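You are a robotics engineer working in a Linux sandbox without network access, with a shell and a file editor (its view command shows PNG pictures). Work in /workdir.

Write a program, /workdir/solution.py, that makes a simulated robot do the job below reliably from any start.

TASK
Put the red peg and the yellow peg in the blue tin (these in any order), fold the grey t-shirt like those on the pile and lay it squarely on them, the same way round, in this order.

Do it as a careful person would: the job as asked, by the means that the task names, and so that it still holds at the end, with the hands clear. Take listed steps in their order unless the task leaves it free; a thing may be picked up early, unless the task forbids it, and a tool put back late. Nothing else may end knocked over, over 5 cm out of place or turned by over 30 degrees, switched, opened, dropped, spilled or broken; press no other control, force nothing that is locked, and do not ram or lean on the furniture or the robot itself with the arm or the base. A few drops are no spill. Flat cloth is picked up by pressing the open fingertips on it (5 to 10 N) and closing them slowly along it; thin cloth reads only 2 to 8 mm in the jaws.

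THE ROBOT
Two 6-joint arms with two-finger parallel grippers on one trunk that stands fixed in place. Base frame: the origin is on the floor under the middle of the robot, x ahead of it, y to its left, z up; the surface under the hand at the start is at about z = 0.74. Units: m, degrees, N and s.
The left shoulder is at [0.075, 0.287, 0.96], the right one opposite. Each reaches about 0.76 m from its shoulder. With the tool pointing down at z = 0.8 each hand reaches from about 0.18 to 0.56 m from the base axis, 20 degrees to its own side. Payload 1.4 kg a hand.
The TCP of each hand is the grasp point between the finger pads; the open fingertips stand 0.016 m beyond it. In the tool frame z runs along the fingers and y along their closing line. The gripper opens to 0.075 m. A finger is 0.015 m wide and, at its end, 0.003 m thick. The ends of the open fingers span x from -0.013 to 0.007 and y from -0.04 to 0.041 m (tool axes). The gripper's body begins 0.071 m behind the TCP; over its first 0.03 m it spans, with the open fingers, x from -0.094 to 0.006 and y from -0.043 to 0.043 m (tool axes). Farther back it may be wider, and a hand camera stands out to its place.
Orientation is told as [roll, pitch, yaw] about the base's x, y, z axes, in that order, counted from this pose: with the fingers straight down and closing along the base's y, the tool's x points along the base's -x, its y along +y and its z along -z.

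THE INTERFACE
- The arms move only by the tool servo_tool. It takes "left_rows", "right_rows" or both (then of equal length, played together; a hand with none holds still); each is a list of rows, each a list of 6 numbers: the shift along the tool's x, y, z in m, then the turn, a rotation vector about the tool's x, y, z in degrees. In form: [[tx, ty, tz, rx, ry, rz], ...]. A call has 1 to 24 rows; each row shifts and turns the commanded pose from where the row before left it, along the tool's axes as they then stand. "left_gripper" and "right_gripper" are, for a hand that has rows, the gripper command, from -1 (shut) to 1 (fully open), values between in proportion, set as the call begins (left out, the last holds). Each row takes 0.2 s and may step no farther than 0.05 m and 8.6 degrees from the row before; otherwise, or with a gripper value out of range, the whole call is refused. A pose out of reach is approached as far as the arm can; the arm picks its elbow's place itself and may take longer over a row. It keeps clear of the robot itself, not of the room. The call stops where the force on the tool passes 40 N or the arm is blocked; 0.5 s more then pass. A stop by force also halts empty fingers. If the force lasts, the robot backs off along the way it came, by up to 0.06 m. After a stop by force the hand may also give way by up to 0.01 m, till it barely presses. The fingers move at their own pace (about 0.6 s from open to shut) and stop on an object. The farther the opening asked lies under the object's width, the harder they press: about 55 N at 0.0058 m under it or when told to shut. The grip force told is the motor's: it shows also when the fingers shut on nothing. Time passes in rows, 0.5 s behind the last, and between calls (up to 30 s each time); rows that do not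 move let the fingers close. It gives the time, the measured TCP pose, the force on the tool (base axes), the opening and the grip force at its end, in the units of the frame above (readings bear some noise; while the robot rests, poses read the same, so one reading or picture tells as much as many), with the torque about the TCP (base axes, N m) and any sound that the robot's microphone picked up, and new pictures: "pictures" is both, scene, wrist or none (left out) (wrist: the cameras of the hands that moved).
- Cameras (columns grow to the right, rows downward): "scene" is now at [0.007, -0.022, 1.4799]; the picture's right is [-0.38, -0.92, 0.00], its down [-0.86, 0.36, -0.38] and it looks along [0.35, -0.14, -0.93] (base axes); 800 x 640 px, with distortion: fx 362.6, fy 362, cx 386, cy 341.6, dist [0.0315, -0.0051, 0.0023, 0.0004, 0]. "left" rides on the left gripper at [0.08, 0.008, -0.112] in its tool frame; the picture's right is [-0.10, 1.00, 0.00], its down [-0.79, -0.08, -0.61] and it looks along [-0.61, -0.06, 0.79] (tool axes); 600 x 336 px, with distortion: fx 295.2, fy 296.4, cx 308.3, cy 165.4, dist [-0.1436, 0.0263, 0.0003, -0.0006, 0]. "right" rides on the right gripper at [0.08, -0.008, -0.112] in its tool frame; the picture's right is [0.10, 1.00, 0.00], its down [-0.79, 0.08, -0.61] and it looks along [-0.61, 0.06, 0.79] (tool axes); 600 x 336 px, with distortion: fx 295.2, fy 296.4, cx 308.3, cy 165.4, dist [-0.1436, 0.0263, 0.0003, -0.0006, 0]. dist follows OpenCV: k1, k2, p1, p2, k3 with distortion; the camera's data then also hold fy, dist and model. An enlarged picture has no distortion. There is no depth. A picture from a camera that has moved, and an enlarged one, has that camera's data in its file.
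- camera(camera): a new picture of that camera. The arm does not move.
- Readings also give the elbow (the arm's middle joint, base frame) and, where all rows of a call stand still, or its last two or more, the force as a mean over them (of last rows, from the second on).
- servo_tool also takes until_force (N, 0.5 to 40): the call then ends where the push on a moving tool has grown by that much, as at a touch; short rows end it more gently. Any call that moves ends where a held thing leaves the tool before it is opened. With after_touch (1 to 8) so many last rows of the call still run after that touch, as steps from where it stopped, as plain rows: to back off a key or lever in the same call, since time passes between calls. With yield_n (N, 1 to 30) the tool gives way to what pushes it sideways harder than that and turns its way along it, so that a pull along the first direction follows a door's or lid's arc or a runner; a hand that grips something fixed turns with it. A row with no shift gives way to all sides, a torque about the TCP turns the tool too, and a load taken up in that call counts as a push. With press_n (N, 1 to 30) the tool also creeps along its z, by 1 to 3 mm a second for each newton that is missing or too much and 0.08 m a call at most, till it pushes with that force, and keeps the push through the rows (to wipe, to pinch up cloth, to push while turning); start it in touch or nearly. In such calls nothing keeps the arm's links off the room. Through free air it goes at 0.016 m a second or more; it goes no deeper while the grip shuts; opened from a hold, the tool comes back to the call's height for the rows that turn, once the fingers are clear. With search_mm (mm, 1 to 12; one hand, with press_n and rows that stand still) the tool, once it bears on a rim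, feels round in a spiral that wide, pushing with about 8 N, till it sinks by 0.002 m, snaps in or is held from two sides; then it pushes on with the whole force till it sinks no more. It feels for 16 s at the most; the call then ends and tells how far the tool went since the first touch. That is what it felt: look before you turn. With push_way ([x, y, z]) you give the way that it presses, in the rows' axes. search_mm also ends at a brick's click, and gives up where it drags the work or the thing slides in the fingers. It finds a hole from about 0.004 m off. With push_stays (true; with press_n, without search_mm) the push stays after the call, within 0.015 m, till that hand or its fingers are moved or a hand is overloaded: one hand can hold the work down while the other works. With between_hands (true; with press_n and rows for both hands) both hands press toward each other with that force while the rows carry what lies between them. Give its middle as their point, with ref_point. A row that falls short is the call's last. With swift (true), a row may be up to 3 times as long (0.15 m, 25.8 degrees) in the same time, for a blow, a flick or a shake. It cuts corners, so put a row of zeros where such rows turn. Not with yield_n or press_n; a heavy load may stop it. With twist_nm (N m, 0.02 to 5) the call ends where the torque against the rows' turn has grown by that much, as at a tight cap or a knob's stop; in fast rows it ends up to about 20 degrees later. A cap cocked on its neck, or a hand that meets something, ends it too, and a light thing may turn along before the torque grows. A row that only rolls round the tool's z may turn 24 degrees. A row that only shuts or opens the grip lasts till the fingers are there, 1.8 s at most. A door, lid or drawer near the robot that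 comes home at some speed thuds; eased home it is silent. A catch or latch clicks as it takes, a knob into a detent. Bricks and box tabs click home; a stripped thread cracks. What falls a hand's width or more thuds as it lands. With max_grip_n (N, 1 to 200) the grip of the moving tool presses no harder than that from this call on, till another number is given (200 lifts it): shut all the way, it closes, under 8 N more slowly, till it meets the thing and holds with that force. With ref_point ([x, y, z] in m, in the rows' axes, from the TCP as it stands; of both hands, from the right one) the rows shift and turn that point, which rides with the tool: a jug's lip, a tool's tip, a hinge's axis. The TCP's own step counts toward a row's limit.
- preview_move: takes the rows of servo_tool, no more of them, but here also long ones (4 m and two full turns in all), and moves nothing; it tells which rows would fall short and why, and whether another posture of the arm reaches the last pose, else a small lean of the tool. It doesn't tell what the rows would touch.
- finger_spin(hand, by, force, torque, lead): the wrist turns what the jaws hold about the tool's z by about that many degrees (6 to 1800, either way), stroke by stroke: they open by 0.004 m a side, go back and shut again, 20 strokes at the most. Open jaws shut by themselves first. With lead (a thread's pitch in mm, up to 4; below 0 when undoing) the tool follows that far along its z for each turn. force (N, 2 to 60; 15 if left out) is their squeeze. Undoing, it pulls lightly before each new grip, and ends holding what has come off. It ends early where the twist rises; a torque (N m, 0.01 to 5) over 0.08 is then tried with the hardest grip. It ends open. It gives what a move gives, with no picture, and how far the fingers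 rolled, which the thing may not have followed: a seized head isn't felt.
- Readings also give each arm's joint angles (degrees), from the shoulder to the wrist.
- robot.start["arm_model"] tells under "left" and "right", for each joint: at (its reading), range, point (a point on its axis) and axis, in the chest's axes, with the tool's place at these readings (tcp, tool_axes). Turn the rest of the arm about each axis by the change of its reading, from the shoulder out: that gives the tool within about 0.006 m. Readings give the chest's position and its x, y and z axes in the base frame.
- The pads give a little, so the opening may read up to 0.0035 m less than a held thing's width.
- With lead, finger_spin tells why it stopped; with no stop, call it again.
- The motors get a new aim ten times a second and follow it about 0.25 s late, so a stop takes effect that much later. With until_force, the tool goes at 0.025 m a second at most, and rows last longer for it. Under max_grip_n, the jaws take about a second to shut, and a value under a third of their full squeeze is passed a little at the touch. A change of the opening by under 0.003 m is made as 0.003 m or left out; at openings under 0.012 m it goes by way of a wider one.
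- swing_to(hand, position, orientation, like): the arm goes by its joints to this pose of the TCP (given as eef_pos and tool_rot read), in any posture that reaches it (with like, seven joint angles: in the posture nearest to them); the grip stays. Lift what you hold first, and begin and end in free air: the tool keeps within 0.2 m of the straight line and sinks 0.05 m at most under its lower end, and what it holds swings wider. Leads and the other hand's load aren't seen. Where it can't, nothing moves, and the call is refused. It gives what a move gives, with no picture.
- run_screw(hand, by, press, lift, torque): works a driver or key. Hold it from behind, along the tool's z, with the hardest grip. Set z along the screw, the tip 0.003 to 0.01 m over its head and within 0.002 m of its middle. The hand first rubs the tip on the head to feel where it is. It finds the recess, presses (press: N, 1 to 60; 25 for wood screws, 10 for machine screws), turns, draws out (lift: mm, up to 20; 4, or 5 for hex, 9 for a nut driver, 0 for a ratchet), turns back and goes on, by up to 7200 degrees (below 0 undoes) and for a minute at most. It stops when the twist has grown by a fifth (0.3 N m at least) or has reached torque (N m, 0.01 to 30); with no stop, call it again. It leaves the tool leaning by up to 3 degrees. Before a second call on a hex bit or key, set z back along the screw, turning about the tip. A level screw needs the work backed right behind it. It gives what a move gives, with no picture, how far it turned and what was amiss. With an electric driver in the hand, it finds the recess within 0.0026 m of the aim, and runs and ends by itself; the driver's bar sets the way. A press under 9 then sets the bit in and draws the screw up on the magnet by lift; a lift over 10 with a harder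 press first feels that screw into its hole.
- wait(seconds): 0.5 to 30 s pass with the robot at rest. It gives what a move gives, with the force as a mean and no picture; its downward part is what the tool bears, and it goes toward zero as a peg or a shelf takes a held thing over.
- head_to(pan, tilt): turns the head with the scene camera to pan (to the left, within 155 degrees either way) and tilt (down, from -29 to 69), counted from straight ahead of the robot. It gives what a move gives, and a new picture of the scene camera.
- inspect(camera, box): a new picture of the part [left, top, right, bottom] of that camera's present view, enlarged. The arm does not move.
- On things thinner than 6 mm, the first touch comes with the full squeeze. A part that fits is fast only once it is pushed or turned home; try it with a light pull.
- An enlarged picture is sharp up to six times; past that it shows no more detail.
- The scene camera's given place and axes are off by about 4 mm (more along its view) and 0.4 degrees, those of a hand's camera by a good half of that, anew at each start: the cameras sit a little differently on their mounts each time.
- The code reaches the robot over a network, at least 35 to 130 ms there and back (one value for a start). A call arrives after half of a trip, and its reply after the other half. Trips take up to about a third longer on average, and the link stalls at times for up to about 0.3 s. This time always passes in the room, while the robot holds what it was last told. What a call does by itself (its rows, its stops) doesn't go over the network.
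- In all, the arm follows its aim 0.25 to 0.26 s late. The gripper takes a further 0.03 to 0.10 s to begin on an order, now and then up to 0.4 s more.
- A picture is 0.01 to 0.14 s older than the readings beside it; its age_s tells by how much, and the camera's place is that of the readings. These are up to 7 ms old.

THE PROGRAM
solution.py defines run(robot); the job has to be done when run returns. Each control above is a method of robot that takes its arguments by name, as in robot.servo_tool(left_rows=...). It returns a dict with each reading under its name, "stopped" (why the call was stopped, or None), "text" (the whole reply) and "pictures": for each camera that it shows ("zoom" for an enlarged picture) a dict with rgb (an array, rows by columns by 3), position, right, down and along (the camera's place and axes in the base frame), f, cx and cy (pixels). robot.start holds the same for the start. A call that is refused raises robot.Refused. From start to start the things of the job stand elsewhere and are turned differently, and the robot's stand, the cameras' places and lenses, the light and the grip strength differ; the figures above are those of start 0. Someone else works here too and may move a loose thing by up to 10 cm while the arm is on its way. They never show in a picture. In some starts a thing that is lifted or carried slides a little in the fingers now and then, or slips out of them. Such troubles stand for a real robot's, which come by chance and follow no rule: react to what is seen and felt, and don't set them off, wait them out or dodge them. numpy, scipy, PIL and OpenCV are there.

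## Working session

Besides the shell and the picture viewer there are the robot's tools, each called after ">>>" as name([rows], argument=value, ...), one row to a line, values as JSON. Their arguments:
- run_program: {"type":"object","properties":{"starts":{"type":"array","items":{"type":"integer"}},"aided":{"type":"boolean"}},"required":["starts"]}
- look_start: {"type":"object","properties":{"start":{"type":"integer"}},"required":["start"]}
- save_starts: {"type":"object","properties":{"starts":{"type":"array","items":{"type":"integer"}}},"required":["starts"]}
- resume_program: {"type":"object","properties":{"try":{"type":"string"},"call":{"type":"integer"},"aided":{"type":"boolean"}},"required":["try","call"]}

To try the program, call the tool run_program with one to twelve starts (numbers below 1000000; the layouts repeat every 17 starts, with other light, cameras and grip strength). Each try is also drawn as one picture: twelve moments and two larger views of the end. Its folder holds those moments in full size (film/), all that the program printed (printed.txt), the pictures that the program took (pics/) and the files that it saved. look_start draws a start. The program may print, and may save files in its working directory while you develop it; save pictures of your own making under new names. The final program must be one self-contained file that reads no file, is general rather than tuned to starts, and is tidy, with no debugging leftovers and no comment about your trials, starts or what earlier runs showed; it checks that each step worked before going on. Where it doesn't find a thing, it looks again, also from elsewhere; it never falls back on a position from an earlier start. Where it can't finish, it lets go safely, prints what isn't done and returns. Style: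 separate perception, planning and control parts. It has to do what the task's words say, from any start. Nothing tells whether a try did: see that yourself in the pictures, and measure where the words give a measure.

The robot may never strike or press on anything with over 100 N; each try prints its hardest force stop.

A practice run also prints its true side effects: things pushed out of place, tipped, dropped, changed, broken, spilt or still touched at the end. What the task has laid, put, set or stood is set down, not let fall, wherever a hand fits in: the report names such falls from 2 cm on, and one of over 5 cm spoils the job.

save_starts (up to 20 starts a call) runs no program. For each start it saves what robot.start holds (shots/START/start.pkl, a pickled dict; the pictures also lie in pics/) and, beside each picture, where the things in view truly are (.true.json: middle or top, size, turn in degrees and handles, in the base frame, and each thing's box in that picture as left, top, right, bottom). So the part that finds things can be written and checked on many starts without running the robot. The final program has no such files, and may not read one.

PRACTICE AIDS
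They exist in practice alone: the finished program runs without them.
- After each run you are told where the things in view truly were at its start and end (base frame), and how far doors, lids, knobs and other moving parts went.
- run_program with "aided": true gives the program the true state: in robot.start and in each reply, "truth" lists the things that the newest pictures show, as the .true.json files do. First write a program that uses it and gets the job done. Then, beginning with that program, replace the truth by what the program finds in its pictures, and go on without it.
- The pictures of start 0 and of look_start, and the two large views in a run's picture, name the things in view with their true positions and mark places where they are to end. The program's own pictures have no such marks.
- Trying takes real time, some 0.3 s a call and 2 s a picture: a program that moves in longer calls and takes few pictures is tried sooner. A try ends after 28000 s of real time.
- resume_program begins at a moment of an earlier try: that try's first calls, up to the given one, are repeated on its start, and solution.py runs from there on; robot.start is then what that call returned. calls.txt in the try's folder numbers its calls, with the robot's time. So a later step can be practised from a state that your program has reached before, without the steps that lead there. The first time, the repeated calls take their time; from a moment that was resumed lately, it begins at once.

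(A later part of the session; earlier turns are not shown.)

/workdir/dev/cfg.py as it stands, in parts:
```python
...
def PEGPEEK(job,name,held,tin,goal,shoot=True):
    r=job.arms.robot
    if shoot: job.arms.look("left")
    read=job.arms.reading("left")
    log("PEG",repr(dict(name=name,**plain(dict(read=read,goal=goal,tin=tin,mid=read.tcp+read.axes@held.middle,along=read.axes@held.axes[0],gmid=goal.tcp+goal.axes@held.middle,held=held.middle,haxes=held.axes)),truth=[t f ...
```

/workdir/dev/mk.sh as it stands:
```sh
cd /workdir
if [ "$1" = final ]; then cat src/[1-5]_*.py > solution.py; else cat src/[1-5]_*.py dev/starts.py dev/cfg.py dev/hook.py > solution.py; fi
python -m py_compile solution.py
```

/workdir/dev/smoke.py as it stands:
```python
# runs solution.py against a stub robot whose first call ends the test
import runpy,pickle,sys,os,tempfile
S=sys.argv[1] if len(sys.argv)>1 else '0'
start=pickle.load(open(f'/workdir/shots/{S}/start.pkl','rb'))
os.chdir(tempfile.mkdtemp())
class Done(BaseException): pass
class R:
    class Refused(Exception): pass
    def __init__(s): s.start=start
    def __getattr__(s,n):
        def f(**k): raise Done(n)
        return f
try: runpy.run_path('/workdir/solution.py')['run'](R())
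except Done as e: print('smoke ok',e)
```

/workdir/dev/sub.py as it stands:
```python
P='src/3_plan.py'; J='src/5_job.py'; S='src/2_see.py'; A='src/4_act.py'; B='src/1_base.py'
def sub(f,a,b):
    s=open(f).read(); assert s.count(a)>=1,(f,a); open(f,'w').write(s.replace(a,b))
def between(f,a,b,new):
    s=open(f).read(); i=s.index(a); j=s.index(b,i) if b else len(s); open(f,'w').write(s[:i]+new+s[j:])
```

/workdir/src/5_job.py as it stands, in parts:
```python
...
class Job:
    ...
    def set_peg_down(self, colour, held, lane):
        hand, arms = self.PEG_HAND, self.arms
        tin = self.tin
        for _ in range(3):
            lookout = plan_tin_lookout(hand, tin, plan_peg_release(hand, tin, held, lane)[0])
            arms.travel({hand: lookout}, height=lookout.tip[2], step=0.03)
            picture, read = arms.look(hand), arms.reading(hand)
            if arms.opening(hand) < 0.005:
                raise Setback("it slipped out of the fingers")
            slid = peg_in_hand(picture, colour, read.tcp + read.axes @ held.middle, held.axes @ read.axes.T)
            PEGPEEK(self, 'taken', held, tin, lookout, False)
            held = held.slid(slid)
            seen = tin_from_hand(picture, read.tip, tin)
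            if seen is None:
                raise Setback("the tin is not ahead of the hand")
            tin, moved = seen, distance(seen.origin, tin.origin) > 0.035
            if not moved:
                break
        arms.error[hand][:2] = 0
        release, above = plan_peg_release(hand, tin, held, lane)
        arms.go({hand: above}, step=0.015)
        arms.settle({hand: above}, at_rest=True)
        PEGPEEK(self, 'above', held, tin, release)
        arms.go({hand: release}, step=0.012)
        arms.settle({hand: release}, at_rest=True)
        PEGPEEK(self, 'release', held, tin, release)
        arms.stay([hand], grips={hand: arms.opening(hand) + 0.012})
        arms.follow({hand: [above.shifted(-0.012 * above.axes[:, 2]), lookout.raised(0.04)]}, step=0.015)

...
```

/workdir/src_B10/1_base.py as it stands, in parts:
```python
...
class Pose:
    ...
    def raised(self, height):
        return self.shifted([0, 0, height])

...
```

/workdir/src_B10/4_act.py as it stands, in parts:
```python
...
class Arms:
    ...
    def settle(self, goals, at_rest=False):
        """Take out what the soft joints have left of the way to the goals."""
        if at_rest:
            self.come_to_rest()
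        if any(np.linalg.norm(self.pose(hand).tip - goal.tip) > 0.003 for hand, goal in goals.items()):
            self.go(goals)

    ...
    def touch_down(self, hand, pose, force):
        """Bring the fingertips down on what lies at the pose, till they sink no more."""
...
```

>>> run_program(starts=[2,7,8,9,11,12,115,15,5,0,113,1], aided=true)

```text
start 2: the program ran to its end; ended at 76 s after 64 calls; force stops 0; side effects: none; picture: runs/059_start2/film.png
truly, at the start (base frame, m): red peg middle [0.373, 0.106, 0.748], turned -114.0 degrees; peg tin top [0.744, 0.129, 0.744], turned -102.0 degrees; yellow peg middle [0.466, 0.129, 0.748], turned -73.0 degrees; grey t-shirt middle [0.494, -0.13, 0.742], its own corners (two of the hem, then the upper outer ends) [[0.234, -0.312, 0.742], [0.234, 0.052, 0.743], [0.621, 0.145, 0.743], [0.621, -0.405, 0.743]], the middle of its top edge [0.718, -0.13, 0.742], 100% lying open; hessian middle [0.382, 0.384, 0.759], its own corners [[0.364, 0.493, 0.743], [0.396, 0.396, 0.743], [0.467, 0.286, 0.743], [0.279, 0.369, 0.743]], 35% lying open; folded grey t-shirt middle [0.404, -0.501, 0.771], turned -93.0 degrees
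truly, at the end (base frame, m): red peg middle [0.754, 0.148, 0.752], turned -13.0 degrees; peg tin top [0.744, 0.129, 0.744], turned -102.0 degrees; yellow peg middle [0.747, 0.124, 0.752], turned -11.0 degrees; grey t-shirt middle [0.494, -0.13, 0.742], its own corners (two of the hem, then the upper outer ends) [[0.234, -0.312, 0.742], [0.234, 0.052, 0.743], [0.621, 0.145, 0.743], [0.621, -0.405, 0.743]], the middle of its top edge [0.718, -0.13, 0.742], 100% lying open; hessian middle [0.382, 0.384, 0.759], its own corners [[0.364, 0.493, 0.743], [0.396, 0.396, 0.743], [0.467, 0.286, 0.743], [0.279, 0.369, 0.743]], 35% lying open; folded grey t-shirt middle [0.404, -0.501, 0.771], turned -93.0 degrees; folded grey t-shirt middle [0.413, -0.512, 0.75], turned -96.0 degrees; short fence middle [0.58, 0.42, 0.758], turned -90.0 degrees; short fence middle [0.63, 0.42, 0.758], turned -90.0 degrees

start 7: the program ran to its end; ended at 81 s after 64 calls; force stops 0; side effects: none; picture: runs/059_start7/film.png
truly, at the start (base frame, m): red peg middle [0.335, 0.014, 0.748], turned -121.0 degrees; peg tin top [0.688, 0.079, 0.744], turned -115.0 degrees; yellow peg middle [0.402, 0.022, 0.748], turned -86.0 degrees; grey t-shirt middle [0.444, -0.23, 0.742], its own corners (two of the hem, then the upper outer ends) [[0.184, -0.412, 0.742], [0.184, -0.048, 0.743], [0.571, 0.045, 0.743], [0.571, -0.505, 0.743]], the middle of its top edge [0.668, -0.23, 0.742], 100% lying open; long fence middle [0.495, 0.585, 0.759], turned -90.0 degrees; hessian middle [0.332, 0.284, 0.759], its own corners [[0.314, 0.393, 0.743], [0.346, 0.296, 0.743], [0.417, 0.186, 0.743], [0.229, 0.269, 0.743]], 35% lying open; long fence middle [0.545, 0.585, 0.758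], turned -90.0 degrees; short fence middle [0.53, 0.32, 0.758], turned -90.0 degrees; short fence middle [0.58, 0.32, 0.758], turned -90.0 degrees; casting frame leaflet middle [0.734, 0.505, 0.873], turned -90.0 degrees; folded grey t-shirt middle [0.359, -0.607, 0.771], turned -99.0 degrees; folded grey t-shirt middle [0.367, -0.623, 0.75], turned -101.0 degrees
truly, at the end (base frame, m): red peg middle [0.688, 0.101, 0.752], turned -25.0 degrees; peg tin top [0.688, 0.079, 0.744], turned -115.0 degrees; yellow peg middle [0.679, 0.066, 0.752], turned -33.0 degrees; grey t-shirt middle [0.444, -0.23, 0.742], its own corners (two of the hem, then the upper outer ends) [[0.184, -0.412, 0.742], [0.184, -0.048, 0.743], [0.571, 0.045, 0.743], [0.571, -0.505, 0.743]], the middle of its top edge [0.668, -0.23, 0.742], 100% lying open; hessian middle [0.332, 0.284, 0.759], its own corners [[0.314, 0.393, 0.743], [0.346, 0.296, 0.743], [0.417, 0.186, 0.743], [0.229, 0.269, 0.743]], 35% lying open; folded grey t-shirt middle [0.359, -0.607, 0.771], turned -99.0 degrees; folded grey t-shirt middle [0.367, -0.623, 0.75], turned -101.0 degrees; long fence middle [0.495, 0.585, 0.759], turned -90.0 degrees; short fence middle [0.53, 0.32, 0.758], turned -90.0 degrees; long fence middle [0.545, 0.585, 0.758], turned -90.0 degrees; short fence middle [0.58, 0.32, 0.758], turned -90.0 degrees

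start 8: the program ran to its end; ended at 81 s after 68 calls; force stops 0; side effects: red peg was let fall 3 cm into its place; picture: runs/059_start8/film.png
truly, at the start (base frame, m): red peg middle [0.429, 0.123, 0.748], turned -99.0 degrees; peg tin top [0.797, 0.155, 0.744], turned -57.0 degrees; yellow peg middle [0.501, 0.135, 0.748], turned -89.0 degrees; grey t-shirt middle [0.544, -0.13, 0.742], its own corners (two of the hem, then the upper outer ends) [[0.284, -0.312, 0.742], [0.284, 0.052, 0.743], [0.671, 0.145, 0.743], [0.671, -0.405, 0.743]], the middle of its top edge [0.768, -0.13, 0.742], 100% lying open; hessian middle [0.432, 0.384, 0.759], its own corners [[0.414, 0.493, 0.743], [0.446, 0.396, 0.743], [0.517, 0.286, 0.743], [0.329, 0.369, 0.743]], 35% lying open
truly, at the end (base frame, m): red peg middle [0.785, 0.147, 0.752], turned -14.0 degrees; peg tin top [0.797, 0.155, 0.744], turned -57.0 degrees; yellow peg middle [0.769, 0.146, 0.767], turned -24.0 degrees; grey t-shirt middle [0.544, -0.13, 0.742], its own corners (two of the hem, then the upper outer ends) [[0.284, -0.312, 0.742], [0.284, 0.052, 0.743], [0.671, 0.145, 0.743], [0.671, -0.405, 0.743]], the middle of its top edge [0.768, -0.13, 0.742], 100% lying open; hessian middle [0.432, 0.384, 0.759], its own corners [[0.414, 0.493, 0.743], [0.446, 0.396, 0.743], [0.517, 0.286, 0.743], [0.329, 0.369, 0.743]], 35% lying open; folded grey t-shirt middle [0.411, -0.484, 0.771], turned -96.0 degrees; folded grey t-shirt middle [0.419, -0.498, 0.75], turned -98.0 degrees

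start 9: the program ran to its end; ended at 75 s after 61 calls; force stops 0; side effects: none; picture: runs/059_start9/film.png
truly, at the start (base frame, m): red peg middle [0.312, 0.053, 0.748], turned -75.0 degrees; peg tin top [0.662, 0.122, 0.744], turned -90.0 degrees; yellow peg middle [0.45, 0.089, 0.748], turned -84.0 degrees; grey t-shirt middle [0.444, -0.18, 0.742], its own corners (two of the hem, then the upper outer ends) [[0.184, -0.362, 0.742], [0.184, 0.002, 0.743], [0.571, 0.095, 0.743], [0.571, -0.455, 0.743]], the middle of its top edge [0.668, -0.18, 0.742], 100% lying open; hessian middle [0.332, 0.334, 0.759], its own corners [[0.314, 0.443, 0.743], [0.346, 0.346, 0.743], [0.417, 0.236, 0.743], [0.229, 0.319, 0.743]], 35% lying open; long fence middle [0.495, 0.635, 0.759], turned -90.0 degrees; short fence middle [0.53, 0.37, 0.758], turned -90.0 degrees; long fence middle [0.545, 0.635, 0.758], turned -90.0 degrees; short fence middle [0.58, 0.37, 0.758], turned -90.0 degrees; casting frame leaflet middle [0.734, 0.555, 0.873], turned -90.0 degrees; folded grey t-shirt middle [0.304, -0.494, 0.771], turned -85.0 degrees; folded grey t-shirt middle [0.317, -0.498, 0.75], turned -88.0 degrees
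truly, at the end (base frame, m): red peg middle [0.659, 0.143, 0.752], turned -1.0 degrees; peg tin top [0.662, 0.122, 0.744], turned -90.0 degrees; yellow peg middle [0.663, 0.107, 0.752], turned -2.0 degrees; grey t-shirt middle [0.444, -0.18, 0.742], its own corners (two of the hem, then the upper outer ends) [[0.184, -0.362, 0.742], [0.184, 0.002, 0.743], [0.571, 0.095, 0.743], [0.571, -0.455, 0.743]], the middle of its top edge [0.668, -0.18, 0.742], 100% lying open; hessian middle [0.332, 0.334, 0.759], its own corners [[0.314, 0.443, 0.743], [0.346, 0.346, 0.743], [0.417, 0.236, 0.743], [0.229, 0.319, 0.743]], 35% lying open; folded grey t-shirt middle [0.304, -0.494, 0.771], turned -85.0 degrees; folded grey t-shirt middle [0.317, -0.498, 0.75], turned -88.0 degrees; short fence middle [0.53, 0.37, 0.758], turned -90.0 degrees; long fence middle [0.495, 0.635, 0.759], turned -90.0 degrees; short fence middle [0.58, 0.37, 0.758], turned -90.0 degrees; long fence middle [0.545, 0.635, 0.758], turned -90.0 degrees

start 11: the program ran to its end; ended at 81 s after 65 calls; force stops 0; side effects: red peg was let fall 3 cm into its place; yellow peg was let fall 3 cm into its place; picture: runs/059_start11/film.png
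truly, at the start (base frame, m): red peg middle [0.355, 0.135, 0.748], turned -117.0 degrees; peg tin top [0.729, 0.19, 0.744], turned -74.0 degrees; yellow peg middle [0.467, 0.122, 0.748], turned -110.0 degrees; grey t-shirt middle [0.494, -0.13, 0.742], its own corners (two of the hem, then the upper outer ends) [[0.234, -0.312, 0.742], [0.234, 0.052, 0.743], [0.621, 0.145, 0.743], [0.621, -0.405, 0.743]], the middle of its top edge [0.718, -0.13, 0.742], 100% lying open; hessian middle [0.382, 0.384, 0.759], its own corners [[0.364, 0.493, 0.743], [0.396, 0.396, 0.743], [0.467, 0.286, 0.743], [0.279, 0.369, 0.743]], 35% lying open; short fence middle [0.58, 0.42, 0.758], turned -90.0 degrees; blue tin middle [0.729, 0.19, 0.757], turned -74.0 degrees; short fence middle [0.63, 0.42, 0.758], turned -90.0 degrees
truly, at the end (base frame, m): red peg middle [0.726, 0.222, 0.752], turned -163.0 degrees; peg tin top [0.729, 0.19, 0.744], turned -74.0 degrees; yellow peg middle [0.73, 0.18, 0.752], turned 13.0 degrees; grey t-shirt middle [0.494, -0.13, 0.742], its own corners (two of the hem, then the upper outer ends) [[0.234, -0.312, 0.742], [0.234, 0.052, 0.743], [0.621, 0.145, 0.743], [0.621, -0.405, 0.743]], the middle of its top edge [0.718, -0.13, 0.742], 100% lying open; hessian middle [0.382, 0.384, 0.759], its own corners [[0.364, 0.493, 0.743], [0.396, 0.396, 0.743], [0.467, 0.286, 0.743], [0.279, 0.369, 0.743]], 35% lying open; folded grey t-shirt middle [0.38, -0.502, 0.771], turned -96.0 degrees; folded grey t-shirt middle [0.389, -0.516, 0.75], turned -99.0 degrees; short fence middle [0.58, 0.42, 0.758], turned -90.0 degrees

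start 12: the program ran to its end; ended at 75 s after 62 calls; force stops 0; side effects: none; picture: runs/059_start12/film.png
truly, at the start (base frame, m): red peg middle [0.316, 0.176, 0.748], turned -164.0 degrees; peg tin top [0.668, 0.206, 0.744], turned -114.0 degrees; yellow peg middle [0.539, 0.223, 0.748], turned -51.0 degrees; grey t-shirt middle [0.444, -0.13, 0.742], its own corners (two of the hem, then the upper outer ends) [[0.184, -0.312, 0.742], [0.184, 0.052, 0.743], [0.571, 0.145, 0.743], [0.571, -0.405, 0.743]], the middle of its top edge [0.668, -0.13, 0.742], 100% lying open; hessian middle [0.332, 0.384, 0.759], its own corners [[0.314, 0.493, 0.743], [0.346, 0.396, 0.743], [0.417, 0.286, 0.743], [0.229, 0.369, 0.743]], 35% lying open; long fence middle [0.495, 0.685, 0.759], turned -90.0 degrees; long fence middle [0.545, 0.685, 0.758], turned -90.0 degrees; short fence middle [0.53, 0.42, 0.758], turned -90.0 degrees; short fence middle [0.58, 0.42, 0.758], turned -90.0 degrees
truly, at the end (base frame, m): red peg middle [0.677, 0.214, 0.752], turned -178.0 degrees; peg tin top [0.668, 0.206, 0.744], turned -114.0 degrees; yellow peg middle [0.665, 0.197, 0.752], turned 1.0 degrees; grey t-shirt middle [0.444, -0.13, 0.742], its own corners (two of the hem, then the upper outer ends) [[0.184, -0.312, 0.742], [0.184, 0.052, 0.743], [0.571, 0.145, 0.743], [0.571, -0.405, 0.743]], the middle of its top edge [0.668, -0.13, 0.742], 100% lying open; hessian middle [0.332, 0.384, 0.759], its own corners [[0.314, 0.493, 0.743], [0.346, 0.396, 0.743], [0.417, 0.286, 0.743], [0.229, 0.369, 0.743]], 35% lying open; folded grey t-shirt middle [0.341, -0.513, 0.771], turned -79.0 degrees; folded grey t-shirt middle [0.355, -0.512, 0.75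], turned -82.0 degrees; short fence middle [0.53, 0.42, 0.758], turned -90.0 degrees; short fence middle [0.58, 0.42, 0.758], turned -90.0 degrees; long fence middle [0.495, 0.685, 0.759], turned -90.0 degrees

start 115: the program ran to its end; ended at 76 s after 61 calls; force stops 0; side effects: red peg was let fall 4 cm into its place; picture: runs/059_start115/film.png
truly, at the start (base frame, m): red peg middle [0.319, 0.139, 0.748], turned -24.0 degrees; peg tin top [0.698, 0.186, 0.744], turned -85.0 degrees; yellow peg middle [0.423, 0.103, 0.748], turned -78.0 degrees; grey t-shirt middle [0.494, -0.13, 0.742], its own corners (two of the hem, then the upper outer ends) [[0.234, -0.312, 0.742], [0.234, 0.052, 0.743], [0.621, 0.145, 0.743], [0.621, -0.405, 0.743]], the middle of its top edge [0.718, -0.13, 0.742], 100% lying open; hessian middle [0.382, 0.384, 0.759], its own corners [[0.364, 0.493, 0.743], [0.396, 0.396, 0.743], [0.467, 0.286, 0.743], [0.279, 0.369, 0.743]], 35% lying open; short fence middle [0.58, 0.42, 0.758], turned -90.0 degrees; blue tin middle [0.698, 0.186, 0.757], turned -85.0 degrees; short fence middle [0.63, 0.42, 0.758], turned -90.0 degrees
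truly, at the end (base frame, m): red peg middle [0.707, 0.201, 0.752], turned 2.0 degrees; peg tin top [0.698, 0.186, 0.744], turned -85.0 degrees; yellow peg middle [0.698, 0.18, 0.752], turned -6.0 degrees; grey t-shirt middle [0.494, -0.13, 0.742], its own corners (two of the hem, then the upper outer ends) [[0.234, -0.312, 0.742], [0.234, 0.052, 0.743], [0.621, 0.145, 0.743], [0.621, -0.405, 0.743]], the middle of its top edge [0.718, -0.13, 0.742], 100% lying open; hessian middle [0.382, 0.384, 0.759], its own corners [[0.364, 0.493, 0.743], [0.396, 0.396, 0.743], [0.467, 0.286, 0.743], [0.279, 0.369, 0.743]], 35% lying open; folded grey t-shirt middle [0.419, -0.514, 0.771], turned -91.0 degrees; short fence middle [0.58, 0.42, 0.758], turned -90.0 degrees; folded grey t-shirt middle [0.428, -0.524, 0.75], turned -94.0 degrees

start 15: the program ran to its end; ended at 75 s after 62 calls; force stops 0; side effects: none; picture: runs/059_start15/film.png
truly, at the start (base frame, m): red peg middle [0.365, 0.068, 0.748], turned -105.0 degrees; peg tin top [0.695, 0.151, 0.744], turned -92.0 degrees; yellow peg middle [0.456, 0.092, 0.748], turned -76.0 degrees; grey t-shirt middle [0.494, -0.18, 0.742], its own corners (two of the hem, then the upper outer ends) [[0.234, -0.362, 0.742], [0.234, 0.002, 0.743], [0.621, 0.095, 0.743], [0.621, -0.455, 0.743]], the middle of its top edge [0.718, -0.18, 0.742], 100% lying open; hessian middle [0.382, 0.334, 0.759], its own corners [[0.364, 0.443, 0.743], [0.396, 0.346, 0.743], [0.467, 0.236, 0.743], [0.279, 0.319, 0.743]], 35% lying open; short fence middle [0.58, 0.37, 0.758], turned -90.0 degrees
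truly, at the end (base frame, m): red peg middle [0.697, 0.169, 0.752], turned -3.0 degrees; peg tin top [0.695, 0.151, 0.744], turned -92.0 degrees; yellow peg middle [0.693, 0.133, 0.752], turned -2.0 degrees; grey t-shirt middle [0.494, -0.18, 0.742], its own corners (two of the hem, then the upper outer ends) [[0.234, -0.362, 0.742], [0.234, 0.002, 0.743], [0.621, 0.095, 0.743], [0.621, -0.455, 0.743]], the middle of its top edge [0.718, -0.18, 0.742], 100% lying open; hessian middle [0.382, 0.334, 0.759], its own corners [[0.364, 0.443, 0.743], [0.396, 0.346, 0.743], [0.467, 0.236, 0.743], [0.279, 0.319, 0.743]], 35% lying open; folded grey t-shirt middle [0.401, -0.567, 0.771], turned -90.0 degrees; folded grey t-shirt middle [0.411, -0.575, 0.75], turned -92.0 degrees; short fence middle [0.58, 0.37, 0.758], turned -90.0 degrees; long fence middle [0.545, 0.635, 0.759], turned -90.0 degrees

start 5: the program ran to its end; ended at 72 s after 61 calls; force stops 0; side effects: none; picture: runs/059_start5/film.png
truly, at the start (base frame, m): red peg middle [0.237, 0.036, 0.748], turned -25.0 degrees; peg tin top [0.586, 0.18, 0.744], turned -97.0 degrees; yellow peg middle [0.376, 0.063, 0.748], turned -90.0 degrees; grey t-shirt middle [0.444, -0.18, 0.742], its own corners (two of the hem, then the upper outer ends) [[0.184, -0.362, 0.742], [0.184, 0.002, 0.743], [0.571, 0.095, 0.743], [0.571, -0.455, 0.743]], the middle of its top edge [0.668, -0.18, 0.742], 100% lying open; hessian middle [0.332, 0.334, 0.759], its own corners [[0.314, 0.443, 0.743], [0.346, 0.346, 0.743], [0.417, 0.236, 0.743], [0.229, 0.319, 0.743]], 35% lying open; blue tin middle [0.586, 0.18, 0.757], turned -97.0 degrees; short fence middle [0.53, 0.37, 0.758], turned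 -90.0 degrees; short fence middle [0.58, 0.37, 0.758], turned -90.0 degrees; folded grey t-shirt middle [0.39, -0.578, 0.771], turned -89.0 degrees
truly, at the end (base frame, m): red peg middle [0.585, 0.195, 0.752], turned -9.0 degrees; peg tin top [0.586, 0.18, 0.744], turned -97.0 degrees; yellow peg middle [0.577, 0.169, 0.752], turned -9.0 degrees; grey t-shirt middle [0.444, -0.18, 0.742], its own corners (two of the hem, then the upper outer ends) [[0.184, -0.362, 0.742], [0.184, 0.002, 0.743], [0.571, 0.095, 0.743], [0.571, -0.455, 0.743]], the middle of its top edge [0.668, -0.18, 0.742], 100% lying open; hessian middle [0.332, 0.334, 0.759], its own corners [[0.314, 0.443, 0.743], [0.346, 0.346, 0.743], [0.417, 0.236, 0.743], [0.229, 0.319, 0.743]], 35% lying open; folded grey t-shirt middle [0.39, -0.578, 0.771], turned -89.0 degrees; short fence middle [0.53, 0.37, 0.758], turned -90.0 degrees; folded grey t-shirt middle [0.4, -0.586, 0.75], turned -92.0 degrees; long fence middle [0.495, 0.635, 0.759], turned -90.0 degrees; short fence middle [0.58, 0.37, 0.758], turned -90.0 degrees; long fence middle [0.545, 0.635, 0.758], turned -90.0 degrees

start 0: the program ran to its end; ended at 79 s after 63 calls; force stops 0; side effects: none; picture: runs/059_start0/film.png
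truly, at the start (base frame, m): red peg middle [0.343, 0.074, 0.748], turned -112.0 degrees; peg tin top [0.628, 0.171, 0.744], turned -102.0 degrees; yellow peg middle [0.43, 0.079, 0.748], turned -90.0 degrees; grey t-shirt middle [0.444, -0.18, 0.742], its own corners (two of the hem, then the upper outer ends) [[0.184, -0.362, 0.742], [0.184, 0.002, 0.743], [0.571, 0.095, 0.743], [0.571, -0.455, 0.743]], the middle of its top edge [0.668, -0.18, 0.742], 100% lying open; hessian middle [0.332, 0.334, 0.759], its own corners [[0.314, 0.443, 0.743], [0.346, 0.346, 0.743], [0.417, 0.236, 0.743], [0.229, 0.319, 0.743]], 35% lying open; folded grey t-shirt middle [0.317, -0.538, 0.771], turned -91.0 degrees
truly, at the end (base frame, m): red peg middle [0.626, 0.195, 0.752], turned -11.0 degrees; peg tin top [0.628, 0.171, 0.744], turned -102.0 degrees; yellow peg middle [0.625, 0.166, 0.752], turned -13.0 degrees; grey t-shirt middle [0.444, -0.18, 0.742], its own corners (two of the hem, then the upper outer ends) [[0.184, -0.362, 0.742], [0.184, 0.002, 0.743], [0.571, 0.095, 0.743], [0.571, -0.455, 0.743]], the middle of its top edge [0.668, -0.18, 0.742], 100% lying open; hessian middle [0.332, 0.334, 0.759], its own corners [[0.314, 0.443, 0.743], [0.346, 0.346, 0.743], [0.417, 0.236, 0.743], [0.229, 0.319, 0.743]], 35% lying open; folded grey t-shirt middle [0.317, -0.538, 0.771], turned -91.0 degrees; folded grey t-shirt middle [0.326, -0.547, 0.75], turned -93.0 degrees; short fence middle [0.53, 0.37, 0.758], turned -90.0 degrees; long fence middle [0.495, 0.635, 0.759], turned -90.0 degrees; short fence middle [0.58, 0.37, 0.758], turned -90.0 degrees; long fence middle [0.545, 0.635, 0.758], turned -90.0 degrees

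start 113: the program ran to its end; ended at 80 s after 64 calls; force stops 0; side effects: red peg was let fall 3 cm into its place; yellow peg was let fall 3 cm into its place; picture: runs/059_start113/film.png
truly, at the start (base frame, m): red peg middle [0.355, 0.135, 0.748], turned -117.0 degrees; yellow peg middle [0.467, 0.122, 0.748], turned -110.0 degrees; grey t-shirt middle [0.494, -0.13, 0.742], its own corners (two of the hem, then the upper outer ends) [[0.234, -0.312, 0.742], [0.234, 0.052, 0.743], [0.621, 0.145, 0.743], [0.621, -0.405, 0.743]], the middle of its top edge [0.718, -0.13, 0.742], 100% lying open; hessian middle [0.382, 0.384, 0.759], its own corners [[0.364, 0.493, 0.743], [0.396, 0.396, 0.743], [0.467, 0.286, 0.743], [0.279, 0.369, 0.743]], 35% lying open; short fence middle [0.58, 0.42, 0.758], turned -90.0 degrees
truly, at the end (base frame, m): red peg middle [0.729, 0.215, 0.752], turned -155.0 degrees; peg tin top [0.729, 0.19, 0.744], turned -74.0 degrees; yellow peg middle [0.735, 0.184, 0.752], turned 12.0 degrees; grey t-shirt middle [0.494, -0.13, 0.742], its own corners (two of the hem, then the upper outer ends) [[0.234, -0.312, 0.742], [0.234, 0.052, 0.743], [0.621, 0.145, 0.743], [0.621, -0.405, 0.743]], the middle of its top edge [0.718, -0.13, 0.742], 100% lying open; hessian middle [0.382, 0.384, 0.759], its own corners [[0.364, 0.493, 0.743], [0.396, 0.396, 0.743], [0.467, 0.286, 0.743], [0.279, 0.369, 0.743]], 35% lying open; folded grey t-shirt middle [0.38, -0.502, 0.771], turned -96.0 degrees; folded grey t-shirt middle [0.389, -0.516, 0.75], turned -99.0 degrees; short fence middle [0.58, 0.42, 0.758], turned -90.0 degrees

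start 1: the program ran to its end; ended at 76 s after 62 calls; force stops 0; side effects: none; picture: runs/059_start1/film.png
truly, at the start (base frame, m): red peg middle [0.329, 0.105, 0.748], turned 145.0 degrees; peg tin top [0.618, 0.217, 0.744], turned -102.0 degrees; yellow peg middle [0.476, 0.113, 0.748], turned -65.0 degrees; grey t-shirt middle [0.494, -0.13, 0.742], its own corners (two of the hem, then the upper outer ends) [[0.234, -0.312, 0.742], [0.234, 0.052, 0.743], [0.621, 0.145, 0.743], [0.621, -0.405, 0.743]], the middle of its top edge [0.718, -0.13, 0.742], 100% lying open; hessian middle [0.382, 0.384, 0.759], its own corners [[0.364, 0.493, 0.743], [0.396, 0.396, 0.743], [0.467, 0.286, 0.743], [0.279, 0.369, 0.743]], 35% lying open; long fence middle [0.545, 0.685, 0.759], turned -90.0 degrees; short fence middle [0.58, 0.42, 0.758], turned -90.0 degrees; long fence middle [0.595, 0.685, 0.758], turned -90.0 degrees; short fence middle [0.63, 0.42, 0.758], turned -90.0 degrees
truly, at the end (base frame, m): red peg middle [0.616, 0.232, 0.752], turned -180.0 degrees; peg tin top [0.618, 0.217, 0.744], turned -102.0 degrees; yellow peg middle [0.605, 0.201, 0.752], turned -14.0 degrees; grey t-shirt middle [0.494, -0.13, 0.742], its own corners (two of the hem, then the upper outer ends) [[0.234, -0.312, 0.742], [0.234, 0.052, 0.743], [0.621, 0.145, 0.743], [0.621, -0.405, 0.743]], the middle of its top edge [0.718, -0.13, 0.742], 100% lying open; hessian middle [0.382, 0.384, 0.759], its own corners [[0.364, 0.493, 0.743], [0.396, 0.396, 0.743], [0.467, 0.286, 0.743], [0.279, 0.369, 0.743]], 35% lying open; folded grey t-shirt middle [0.389, -0.505, 0.771], turned -81.0 degrees; folded grey t-shirt middle [0.403, -0.504, 0.75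], turned -83.0 degrees; short fence middle [0.58, 0.42, 0.758], turned -90.0 degrees
```

```bash
cd /workdir; python dev/pegs.py '059_start*' | grep release
```

```text
  0 r release  far 0.58 goal [-4. 16.] read [-5. 17.] true [-3. 24.] err [2. 6.] z 0.760 0.767 0.767 tilt 30 pegpitch 5 T 6 yawerr -4 vs tin 1 
  0 y release  far 0.58 goal [ -4. -16.] read [ -5. -15.] true [-1. -6.] err [5. 9.] z 0.761 0.768 0.766 tilt 32 pegpitch 7 T 8 yawerr -1 vs tin -1 
  1 r release  far 0.56 goal [-4. 16.] read [-5. 16.] true [-7. 10.] err [-2. -6.] z 0.760 0.768 0.766 tilt 28 pegpitch 6 T 6 yawerr 5 vs tin -2 
  1 y release  far 0.56 goal [ -4. -16.] read [ -5. -16.] true [ -5. -19.] err [-0. -3.] z 0.758 0.767 0.761 tilt 26 pegpitch 3 T 3 yawerr 6 vs tin -1 
  2 r release  far 0.71 goal [-4. 16.] read [-5. 17.] true [ 6. 20.] err [11.  3.] z 0.775 0.784 0.770 tilt 56 pegpitch 20 T 15 yawerr -3 vs tin 0 
  2 y release  far 0.71 goal [ -4. -16.] read [ -6. -15.] true [ 2. -9.] err [8. 7.] z 0.771 0.780 0.766 tilt 57 pegpitch 21 T 18 yawerr -3 vs tin 0 
  5 r release  far 0.54 goal [-4. 16.] read [-5. 16.] true [-6. 15.] err [-1. -1.] z 0.770 0.777 0.769 tilt 22 pegpitch 22 T 21 yawerr -1 vs tin -2 
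  5 y release  far 0.54 goal [ -4. -16.] read [ -6. -18.] true [ -7. -12.] err [-1.  5.] z 0.757 0.767 0.762 tilt 22 pegpitch 1 T 1 yawerr -1 vs tin -2 
  7 r release  far 0.67 goal [-4. 16.] read [-5. 16.] true [-7. 19.] err [-2.  3.] z 0.765 0.771 0.771 tilt 48 pegpitch 14 T 14 yawerr 2 vs tin 3 
  7 y release  far 0.67 goal [ -4. -16.] read [ -6. -15.] true [ -1. -12.] err [4. 4.] z 0.766 0.774 0.771 tilt 50 pegpitch 15 T 15 yawerr 4 vs tin 4 
  8 r release  far 0.75 goal [-20.   4.] read [-19.   4.] true [-18.  -6.] err [  1. -10.] z 0.778 0.794 0.784 tilt 62 pegpitch 26 T 27 yawerr 4 vs tin -36 
  8 y release  far 0.75 goal [-16.  -8.] read [-16.  -9.] true [-13. -17.] err [ 4. -7.] z 0.780 0.792 0.779 tilt 64 pegpitch 27 T 27 yawerr 4 vs tin 39 
  9 r release  far 0.63 goal [-4. 16.] read [-4. 16.] true [-4. 21.] err [1. 5.] z 0.762 0.770 0.767 tilt 40 pegpitch 10 T 8 yawerr 0 vs tin -1 
  9 y release  far 0.63 goal [ -4. -16.] read [ -3. -16.] true [  5. -15.] err [8. 1.] z 0.763 0.774 0.766 tilt 42 pegpitch 12 T 9 yawerr 0 vs tin -2 
 11 r release  far 0.68 goal [-4. 16.] read [-5. 17.] true [ 3. 25.] err [8. 8.] z 0.768 0.780 0.785 tilt 55 pegpitch 19 T 21 yawerr -2 vs tin -2 
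 11 y release  far 0.68 goal [ -4. -16.] read [ -4. -16.] true [  6. -10.] err [10.  7.] z 0.770 0.775 0.780 tilt 60 pegpitch 23 T 24 yawerr -3 vs tin -3 
 12 r release  far 0.62 goal [-4. 16.] read [-5. 15.] true [-7. 13.] err [-2. -2.] z 0.768 0.778 0.777 tilt 38 pegpitch 19 T 18 yawerr -1 vs tin 0 
 12 y release  far 0.62 goal [ -4. -16.] read [ -1. -14.] true [  3. -13.] err [4. 2.] z 0.763 0.775 0.776 tilt 39 pegpitch 12 T 9 yawerr -2 vs tin -1 
 15 r release  far 0.65 goal [-4. 16.] read [-6. 15.] true [ 1. 17.] err [7. 2.] z 0.764 0.775 0.766 tilt 45 pegpitch 11 T 10 yawerr 2 vs tin 0 
 15 y release  far 0.65 goal [ -4. -16.] read [ -5. -14.] true [  1. -18.] err [ 7. -4.] z 0.766 0.774 0.764 tilt 50 pegpitch 15 T 15 yawerr 3 vs tin 1 
113 r release  far 0.68 goal [-4. 16.] read [-4. 16.] true [ 0. 26.] err [ 4. 10.] z 0.767 0.778 0.784 tilt 54 pegpitch 17 T 19 yawerr -2 vs tin -2 
113 y release  far 0.68 goal [ -4. -16.] read [ -4. -17.] true [14. -7.] err [17. 10.] z 0.772 0.786 0.789 tilt 62 pegpitch 26 T 27 yawerr -4 vs tin -4 
115 r release  far 0.65 goal [-4. 16.] read [-2. 16.] true [ 3. 20.] err [5. 4.] z 0.773 0.786 0.789 tilt 42 pegpitch 27 T 27 yawerr -1 vs tin -1 
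115 y release  far 0.65 goal [ -4. -16.] read [ -6. -14.] true [ -3. -11.] err [3. 3.] z 0.763 0.770 0.773 tilt 43 pegpitch 9 T 10 yawerr -2 vs tin -2 
```

```bash
cd /workdir; cp -r src src_B11; cat > tmp/e.py <<'E'
exec(open('dev/sub.py').read())
sub(J,"""        arms.settle({hand: release}, at_rest=True)
        PEGPEEK(self, 'release', held, tin, release)
""","""        arms.settle({hand: release}, at_rest=True)
        arms.touch_down(hand, release.raised(-0.004), 2)
        PEGPEEK(self, 'release', held, tin, release)
""")
E
python tmp/e.py; sh dev/mk.sh; python dev/smoke.py 7
```

```text
smoke ok servo_tool
```

>>> run_program(starts=[2,8,11,115,113,7], aided=true)

```text
start 2: the program ran to its end; ended at 80 s after 68 calls; force stops 0; side effects: none; picture: runs/060_start2/film.png
truly, at the start (base frame, m): red peg middle [0.373, 0.106, 0.748], turned -114.0 degrees; peg tin top [0.744, 0.129, 0.744], turned -102.0 degrees; yellow peg middle [0.466, 0.129, 0.748], turned -73.0 degrees; grey t-shirt middle [0.494, -0.13, 0.742], its own corners (two of the hem, then the upper outer ends) [[0.234, -0.312, 0.742], [0.234, 0.052, 0.743], [0.621, 0.145, 0.743], [0.621, -0.405, 0.743]], the middle of its top edge [0.718, -0.13, 0.742], 100% lying open; hessian middle [0.382, 0.384, 0.759], its own corners [[0.364, 0.493, 0.743], [0.396, 0.396, 0.743], [0.467, 0.286, 0.743], [0.279, 0.369, 0.743]], 35% lying open; folded grey t-shirt middle [0.404, -0.501, 0.771], turned -93.0 degrees
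truly, at the end (base frame, m): red peg middle [0.761, 0.149, 0.752], turned -12.0 degrees; peg tin top [0.743, 0.13, 0.744], turned -102.0 degrees; yellow peg middle [0.74, 0.12, 0.752], turned -12.0 degrees; grey t-shirt middle [0.494, -0.13, 0.742], its own corners (two of the hem, then the upper outer ends) [[0.234, -0.312, 0.742], [0.234, 0.052, 0.743], [0.621, 0.145, 0.743], [0.621, -0.405, 0.743]], the middle of its top edge [0.718, -0.13, 0.742], 100% lying open; hessian middle [0.382, 0.384, 0.759], its own corners [[0.364, 0.493, 0.743], [0.396, 0.396, 0.743], [0.467, 0.286, 0.743], [0.279, 0.369, 0.743]], 35% lying open; folded grey t-shirt middle [0.404, -0.501, 0.771], turned -93.0 degrees; folded grey t-shirt middle [0.413, -0.512, 0.75], turned -96.0 degrees; short fence middle [0.58, 0.42, 0.758], turned -90.0 degrees; short fence middle [0.63, 0.42, 0.758], turned -90.0 degrees

start 8: the program ran to its end; ended at 87 s after 73 calls; force stops 0; side effects: none; picture: runs/060_start8/film.png
truly, at the start (base frame, m): red peg middle [0.429, 0.123, 0.748], turned -99.0 degrees; peg tin top [0.797, 0.155, 0.744], turned -57.0 degrees; yellow peg middle [0.501, 0.135, 0.748], turned -89.0 degrees; grey t-shirt middle [0.544, -0.13, 0.742], its own corners (two of the hem, then the upper outer ends) [[0.284, -0.312, 0.742], [0.284, 0.052, 0.743], [0.671, 0.145, 0.743], [0.671, -0.405, 0.743]], the middle of its top edge [0.768, -0.13, 0.742], 100% lying open; hessian middle [0.432, 0.384, 0.759], its own corners [[0.414, 0.493, 0.743], [0.446, 0.396, 0.743], [0.517, 0.286, 0.743], [0.329, 0.369, 0.743]], 35% lying open
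truly, at the end (base frame, m): red peg middle [0.797, 0.142, 0.752], turned -9.0 degrees; peg tin top [0.794, 0.152, 0.744], turned -56.0 degrees; yellow peg middle [0.774, 0.143, 0.768], turned -13.0 degrees; grey t-shirt middle [0.544, -0.13, 0.742], its own corners (two of the hem, then the upper outer ends) [[0.284, -0.312, 0.742], [0.284, 0.052, 0.743], [0.671, 0.145, 0.743], [0.671, -0.405, 0.743]], the middle of its top edge [0.768, -0.13, 0.742], 100% lying open; hessian middle [0.432, 0.384, 0.759], its own corners [[0.414, 0.493, 0.743], [0.446, 0.396, 0.743], [0.517, 0.286, 0.743], [0.329, 0.369, 0.743]], 35% lying open; folded grey t-shirt middle [0.411, -0.484, 0.771], turned -96.0 degrees; folded grey t-shirt middle [0.419, -0.498, 0.75], turned -98.0 degrees

start 11: the program ran to its end; ended at 82 s after 68 calls; force stops 0; side effects: none; picture: runs/060_start11/film.png
truly, at the start (base frame, m): red peg middle [0.355, 0.135, 0.748], turned -117.0 degrees; peg tin top [0.729, 0.19, 0.744], turned -74.0 degrees; yellow peg middle [0.467, 0.122, 0.748], turned -110.0 degrees; grey t-shirt middle [0.494, -0.13, 0.742], its own corners (two of the hem, then the upper outer ends) [[0.234, -0.312, 0.742], [0.234, 0.052, 0.743], [0.621, 0.145, 0.743], [0.621, -0.405, 0.743]], the middle of its top edge [0.718, -0.13, 0.742], 100% lying open; hessian middle [0.382, 0.384, 0.759], its own corners [[0.364, 0.493, 0.743], [0.396, 0.396, 0.743], [0.467, 0.286, 0.743], [0.279, 0.369, 0.743]], 35% lying open; short fence middle [0.58, 0.42, 0.758], turned -90.0 degrees; blue tin middle [0.729, 0.19, 0.757], turned -74.0 degrees; short fence middle [0.63, 0.42, 0.758], turned -90.0 degrees
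truly, at the end (base frame, m): red peg middle [0.731, 0.215, 0.752], turned -168.0 degrees; peg tin top [0.729, 0.191, 0.744], turned -75.0 degrees; yellow peg middle [0.741, 0.185, 0.752], turned -166.0 degrees; grey t-shirt middle [0.494, -0.13, 0.742], its own corners (two of the hem, then the upper outer ends) [[0.234, -0.312, 0.742], [0.234, 0.052, 0.743], [0.621, 0.145, 0.743], [0.621, -0.405, 0.743]], the middle of its top edge [0.718, -0.13, 0.742], 100% lying open; hessian middle [0.382, 0.384, 0.759], its own corners [[0.364, 0.493, 0.743], [0.396, 0.396, 0.743], [0.467, 0.286, 0.743], [0.279, 0.369, 0.743]], 35% lying open; folded grey t-shirt middle [0.38, -0.502, 0.771], turned -96.0 degrees; folded grey t-shirt middle [0.389, -0.516, 0.75], turned -99.0 degrees; short fence middle [0.58, 0.42, 0.758], turned -90.0 degrees

start 115: the program ran to its end; ended at 84 s after 68 calls; force stops 0; side effects: none; picture: runs/060_start115/film.png
truly, at the start (base frame, m): red peg middle [0.319, 0.139, 0.748], turned -24.0 degrees; peg tin top [0.698, 0.186, 0.744], turned -85.0 degrees; yellow peg middle [0.423, 0.103, 0.748], turned -78.0 degrees; grey t-shirt middle [0.494, -0.13, 0.742], its own corners (two of the hem, then the upper outer ends) [[0.234, -0.312, 0.742], [0.234, 0.052, 0.743], [0.621, 0.145, 0.743], [0.621, -0.405, 0.743]], the middle of its top edge [0.718, -0.13, 0.742], 100% lying open; hessian middle [0.382, 0.384, 0.759], its own corners [[0.364, 0.493, 0.743], [0.396, 0.396, 0.743], [0.467, 0.286, 0.743], [0.279, 0.369, 0.743]], 35% lying open; short fence middle [0.58, 0.42, 0.758], turned -90.0 degrees; blue tin middle [0.698, 0.186, 0.757], turned -85.0 degrees; short fence middle [0.63, 0.42, 0.758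], turned -90.0 degrees
truly, at the end (base frame, m): red peg middle [0.696, 0.206, 0.752], turned 5.0 degrees; peg tin top [0.699, 0.186, 0.744], turned -85.0 degrees; yellow peg middle [0.699, 0.172, 0.752], turned 5.0 degrees; grey t-shirt middle [0.494, -0.13, 0.742], its own corners (two of the hem, then the upper outer ends) [[0.234, -0.312, 0.742], [0.234, 0.052, 0.743], [0.621, 0.145, 0.743], [0.621, -0.405, 0.743]], the middle of its top edge [0.718, -0.13, 0.742], 100% lying open; hessian middle [0.382, 0.384, 0.759], its own corners [[0.364, 0.493, 0.743], [0.396, 0.396, 0.743], [0.467, 0.286, 0.743], [0.279, 0.369, 0.743]], 35% lying open; folded grey t-shirt middle [0.419, -0.514, 0.771], turned -91.0 degrees; short fence middle [0.58, 0.42, 0.758], turned -90.0 degrees; folded grey t-shirt middle [0.428, -0.524, 0.75], turned -94.0 degrees

start 113: the program ran to its end; ended at 88 s after 70 calls; force stops 0; side effects: none; picture: runs/060_start113/film.png
truly, at the start (base frame, m): red peg middle [0.355, 0.135, 0.748], turned -117.0 degrees; yellow peg middle [0.467, 0.122, 0.748], turned -110.0 degrees; grey t-shirt middle [0.494, -0.13, 0.742], its own corners (two of the hem, then the upper outer ends) [[0.234, -0.312, 0.742], [0.234, 0.052, 0.743], [0.621, 0.145, 0.743], [0.621, -0.405, 0.743]], the middle of its top edge [0.718, -0.13, 0.742], 100% lying open; hessian middle [0.382, 0.384, 0.759], its own corners [[0.364, 0.493, 0.743], [0.396, 0.396, 0.743], [0.467, 0.286, 0.743], [0.279, 0.369, 0.743]], 35% lying open; short fence middle [0.58, 0.42, 0.758], turned -90.0 degrees
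truly, at the end (base frame, m): red peg middle [0.725, 0.214, 0.752], turned -167.0 degrees; peg tin top [0.728, 0.192, 0.744], turned -75.0 degrees; yellow peg middle [0.735, 0.185, 0.752], turned 12.0 degrees; grey t-shirt middle [0.494, -0.13, 0.742], its own corners (two of the hem, then the upper outer ends) [[0.234, -0.312, 0.742], [0.234, 0.052, 0.743], [0.621, 0.145, 0.743], [0.621, -0.405, 0.743]], the middle of its top edge [0.718, -0.13, 0.742], 100% lying open; hessian middle [0.382, 0.384, 0.759], its own corners [[0.364, 0.493, 0.743], [0.396, 0.396, 0.743], [0.467, 0.286, 0.743], [0.279, 0.369, 0.743]], 35% lying open; folded grey t-shirt middle [0.38, -0.502, 0.771], turned -96.0 degrees; folded grey t-shirt middle [0.389, -0.516, 0.75], turned -99.0 degrees; short fence middle [0.58, 0.42, 0.758], turned -90.0 degrees

start 7: the program ran to its end; ended at 87 s after 68 calls; force stops 0; side effects: none; picture: runs/060_start7/film.png
truly, at the start (base frame, m): red peg middle [0.335, 0.014, 0.748], turned -121.0 degrees; peg tin top [0.688, 0.079, 0.744], turned -115.0 degrees; yellow peg middle [0.402, 0.022, 0.748], turned -86.0 degrees; grey t-shirt middle [0.444, -0.23, 0.742], its own corners (two of the hem, then the upper outer ends) [[0.184, -0.412, 0.742], [0.184, -0.048, 0.743], [0.571, 0.045, 0.743], [0.571, -0.505, 0.743]], the middle of its top edge [0.668, -0.23, 0.742], 100% lying open; long fence middle [0.495, 0.585, 0.759], turned -90.0 degrees; hessian middle [0.332, 0.284, 0.759], its own corners [[0.314, 0.393, 0.743], [0.346, 0.296, 0.743], [0.417, 0.186, 0.743], [0.229, 0.269, 0.743]], 35% lying open; long fence middle [0.545, 0.585, 0.758], turned -90.0 degrees; short fence middle [0.53, 0.32, 0.758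], turned -90.0 degrees; short fence middle [0.58, 0.32, 0.758], turned -90.0 degrees; casting frame leaflet middle [0.734, 0.505, 0.873], turned -90.0 degrees; folded grey t-shirt middle [0.359, -0.607, 0.771], turned -99.0 degrees; folded grey t-shirt middle [0.367, -0.623, 0.75], turned -101.0 degrees
truly, at the end (base frame, m): red peg middle [0.691, 0.096, 0.752], turned -23.0 degrees; peg tin top [0.688, 0.079, 0.744], turned -115.0 degrees; yellow peg middle [0.68, 0.07, 0.752], turned -23.0 degrees; grey t-shirt middle [0.444, -0.23, 0.742], its own corners (two of the hem, then the upper outer ends) [[0.184, -0.412, 0.742], [0.184, -0.048, 0.743], [0.571, 0.045, 0.743], [0.571, -0.505, 0.743]], the middle of its top edge [0.668, -0.23, 0.742], 100% lying open; hessian middle [0.332, 0.284, 0.759], its own corners [[0.314, 0.393, 0.743], [0.346, 0.296, 0.743], [0.417, 0.186, 0.743], [0.229, 0.269, 0.743]], 35% lying open; folded grey t-shirt middle [0.359, -0.607, 0.771], turned -99.0 degrees; folded grey t-shirt middle [0.367, -0.623, 0.75], turned -101.0 degrees; long fence middle [0.495, 0.585, 0.759], turned -90.0 degrees; short fence middle [0.53, 0.32, 0.758], turned -90.0 degrees; long fence middle [0.545, 0.585, 0.758], turned -90.0 degrees; short fence middle [0.58, 0.32, 0.758], turned -90.0 degrees
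```

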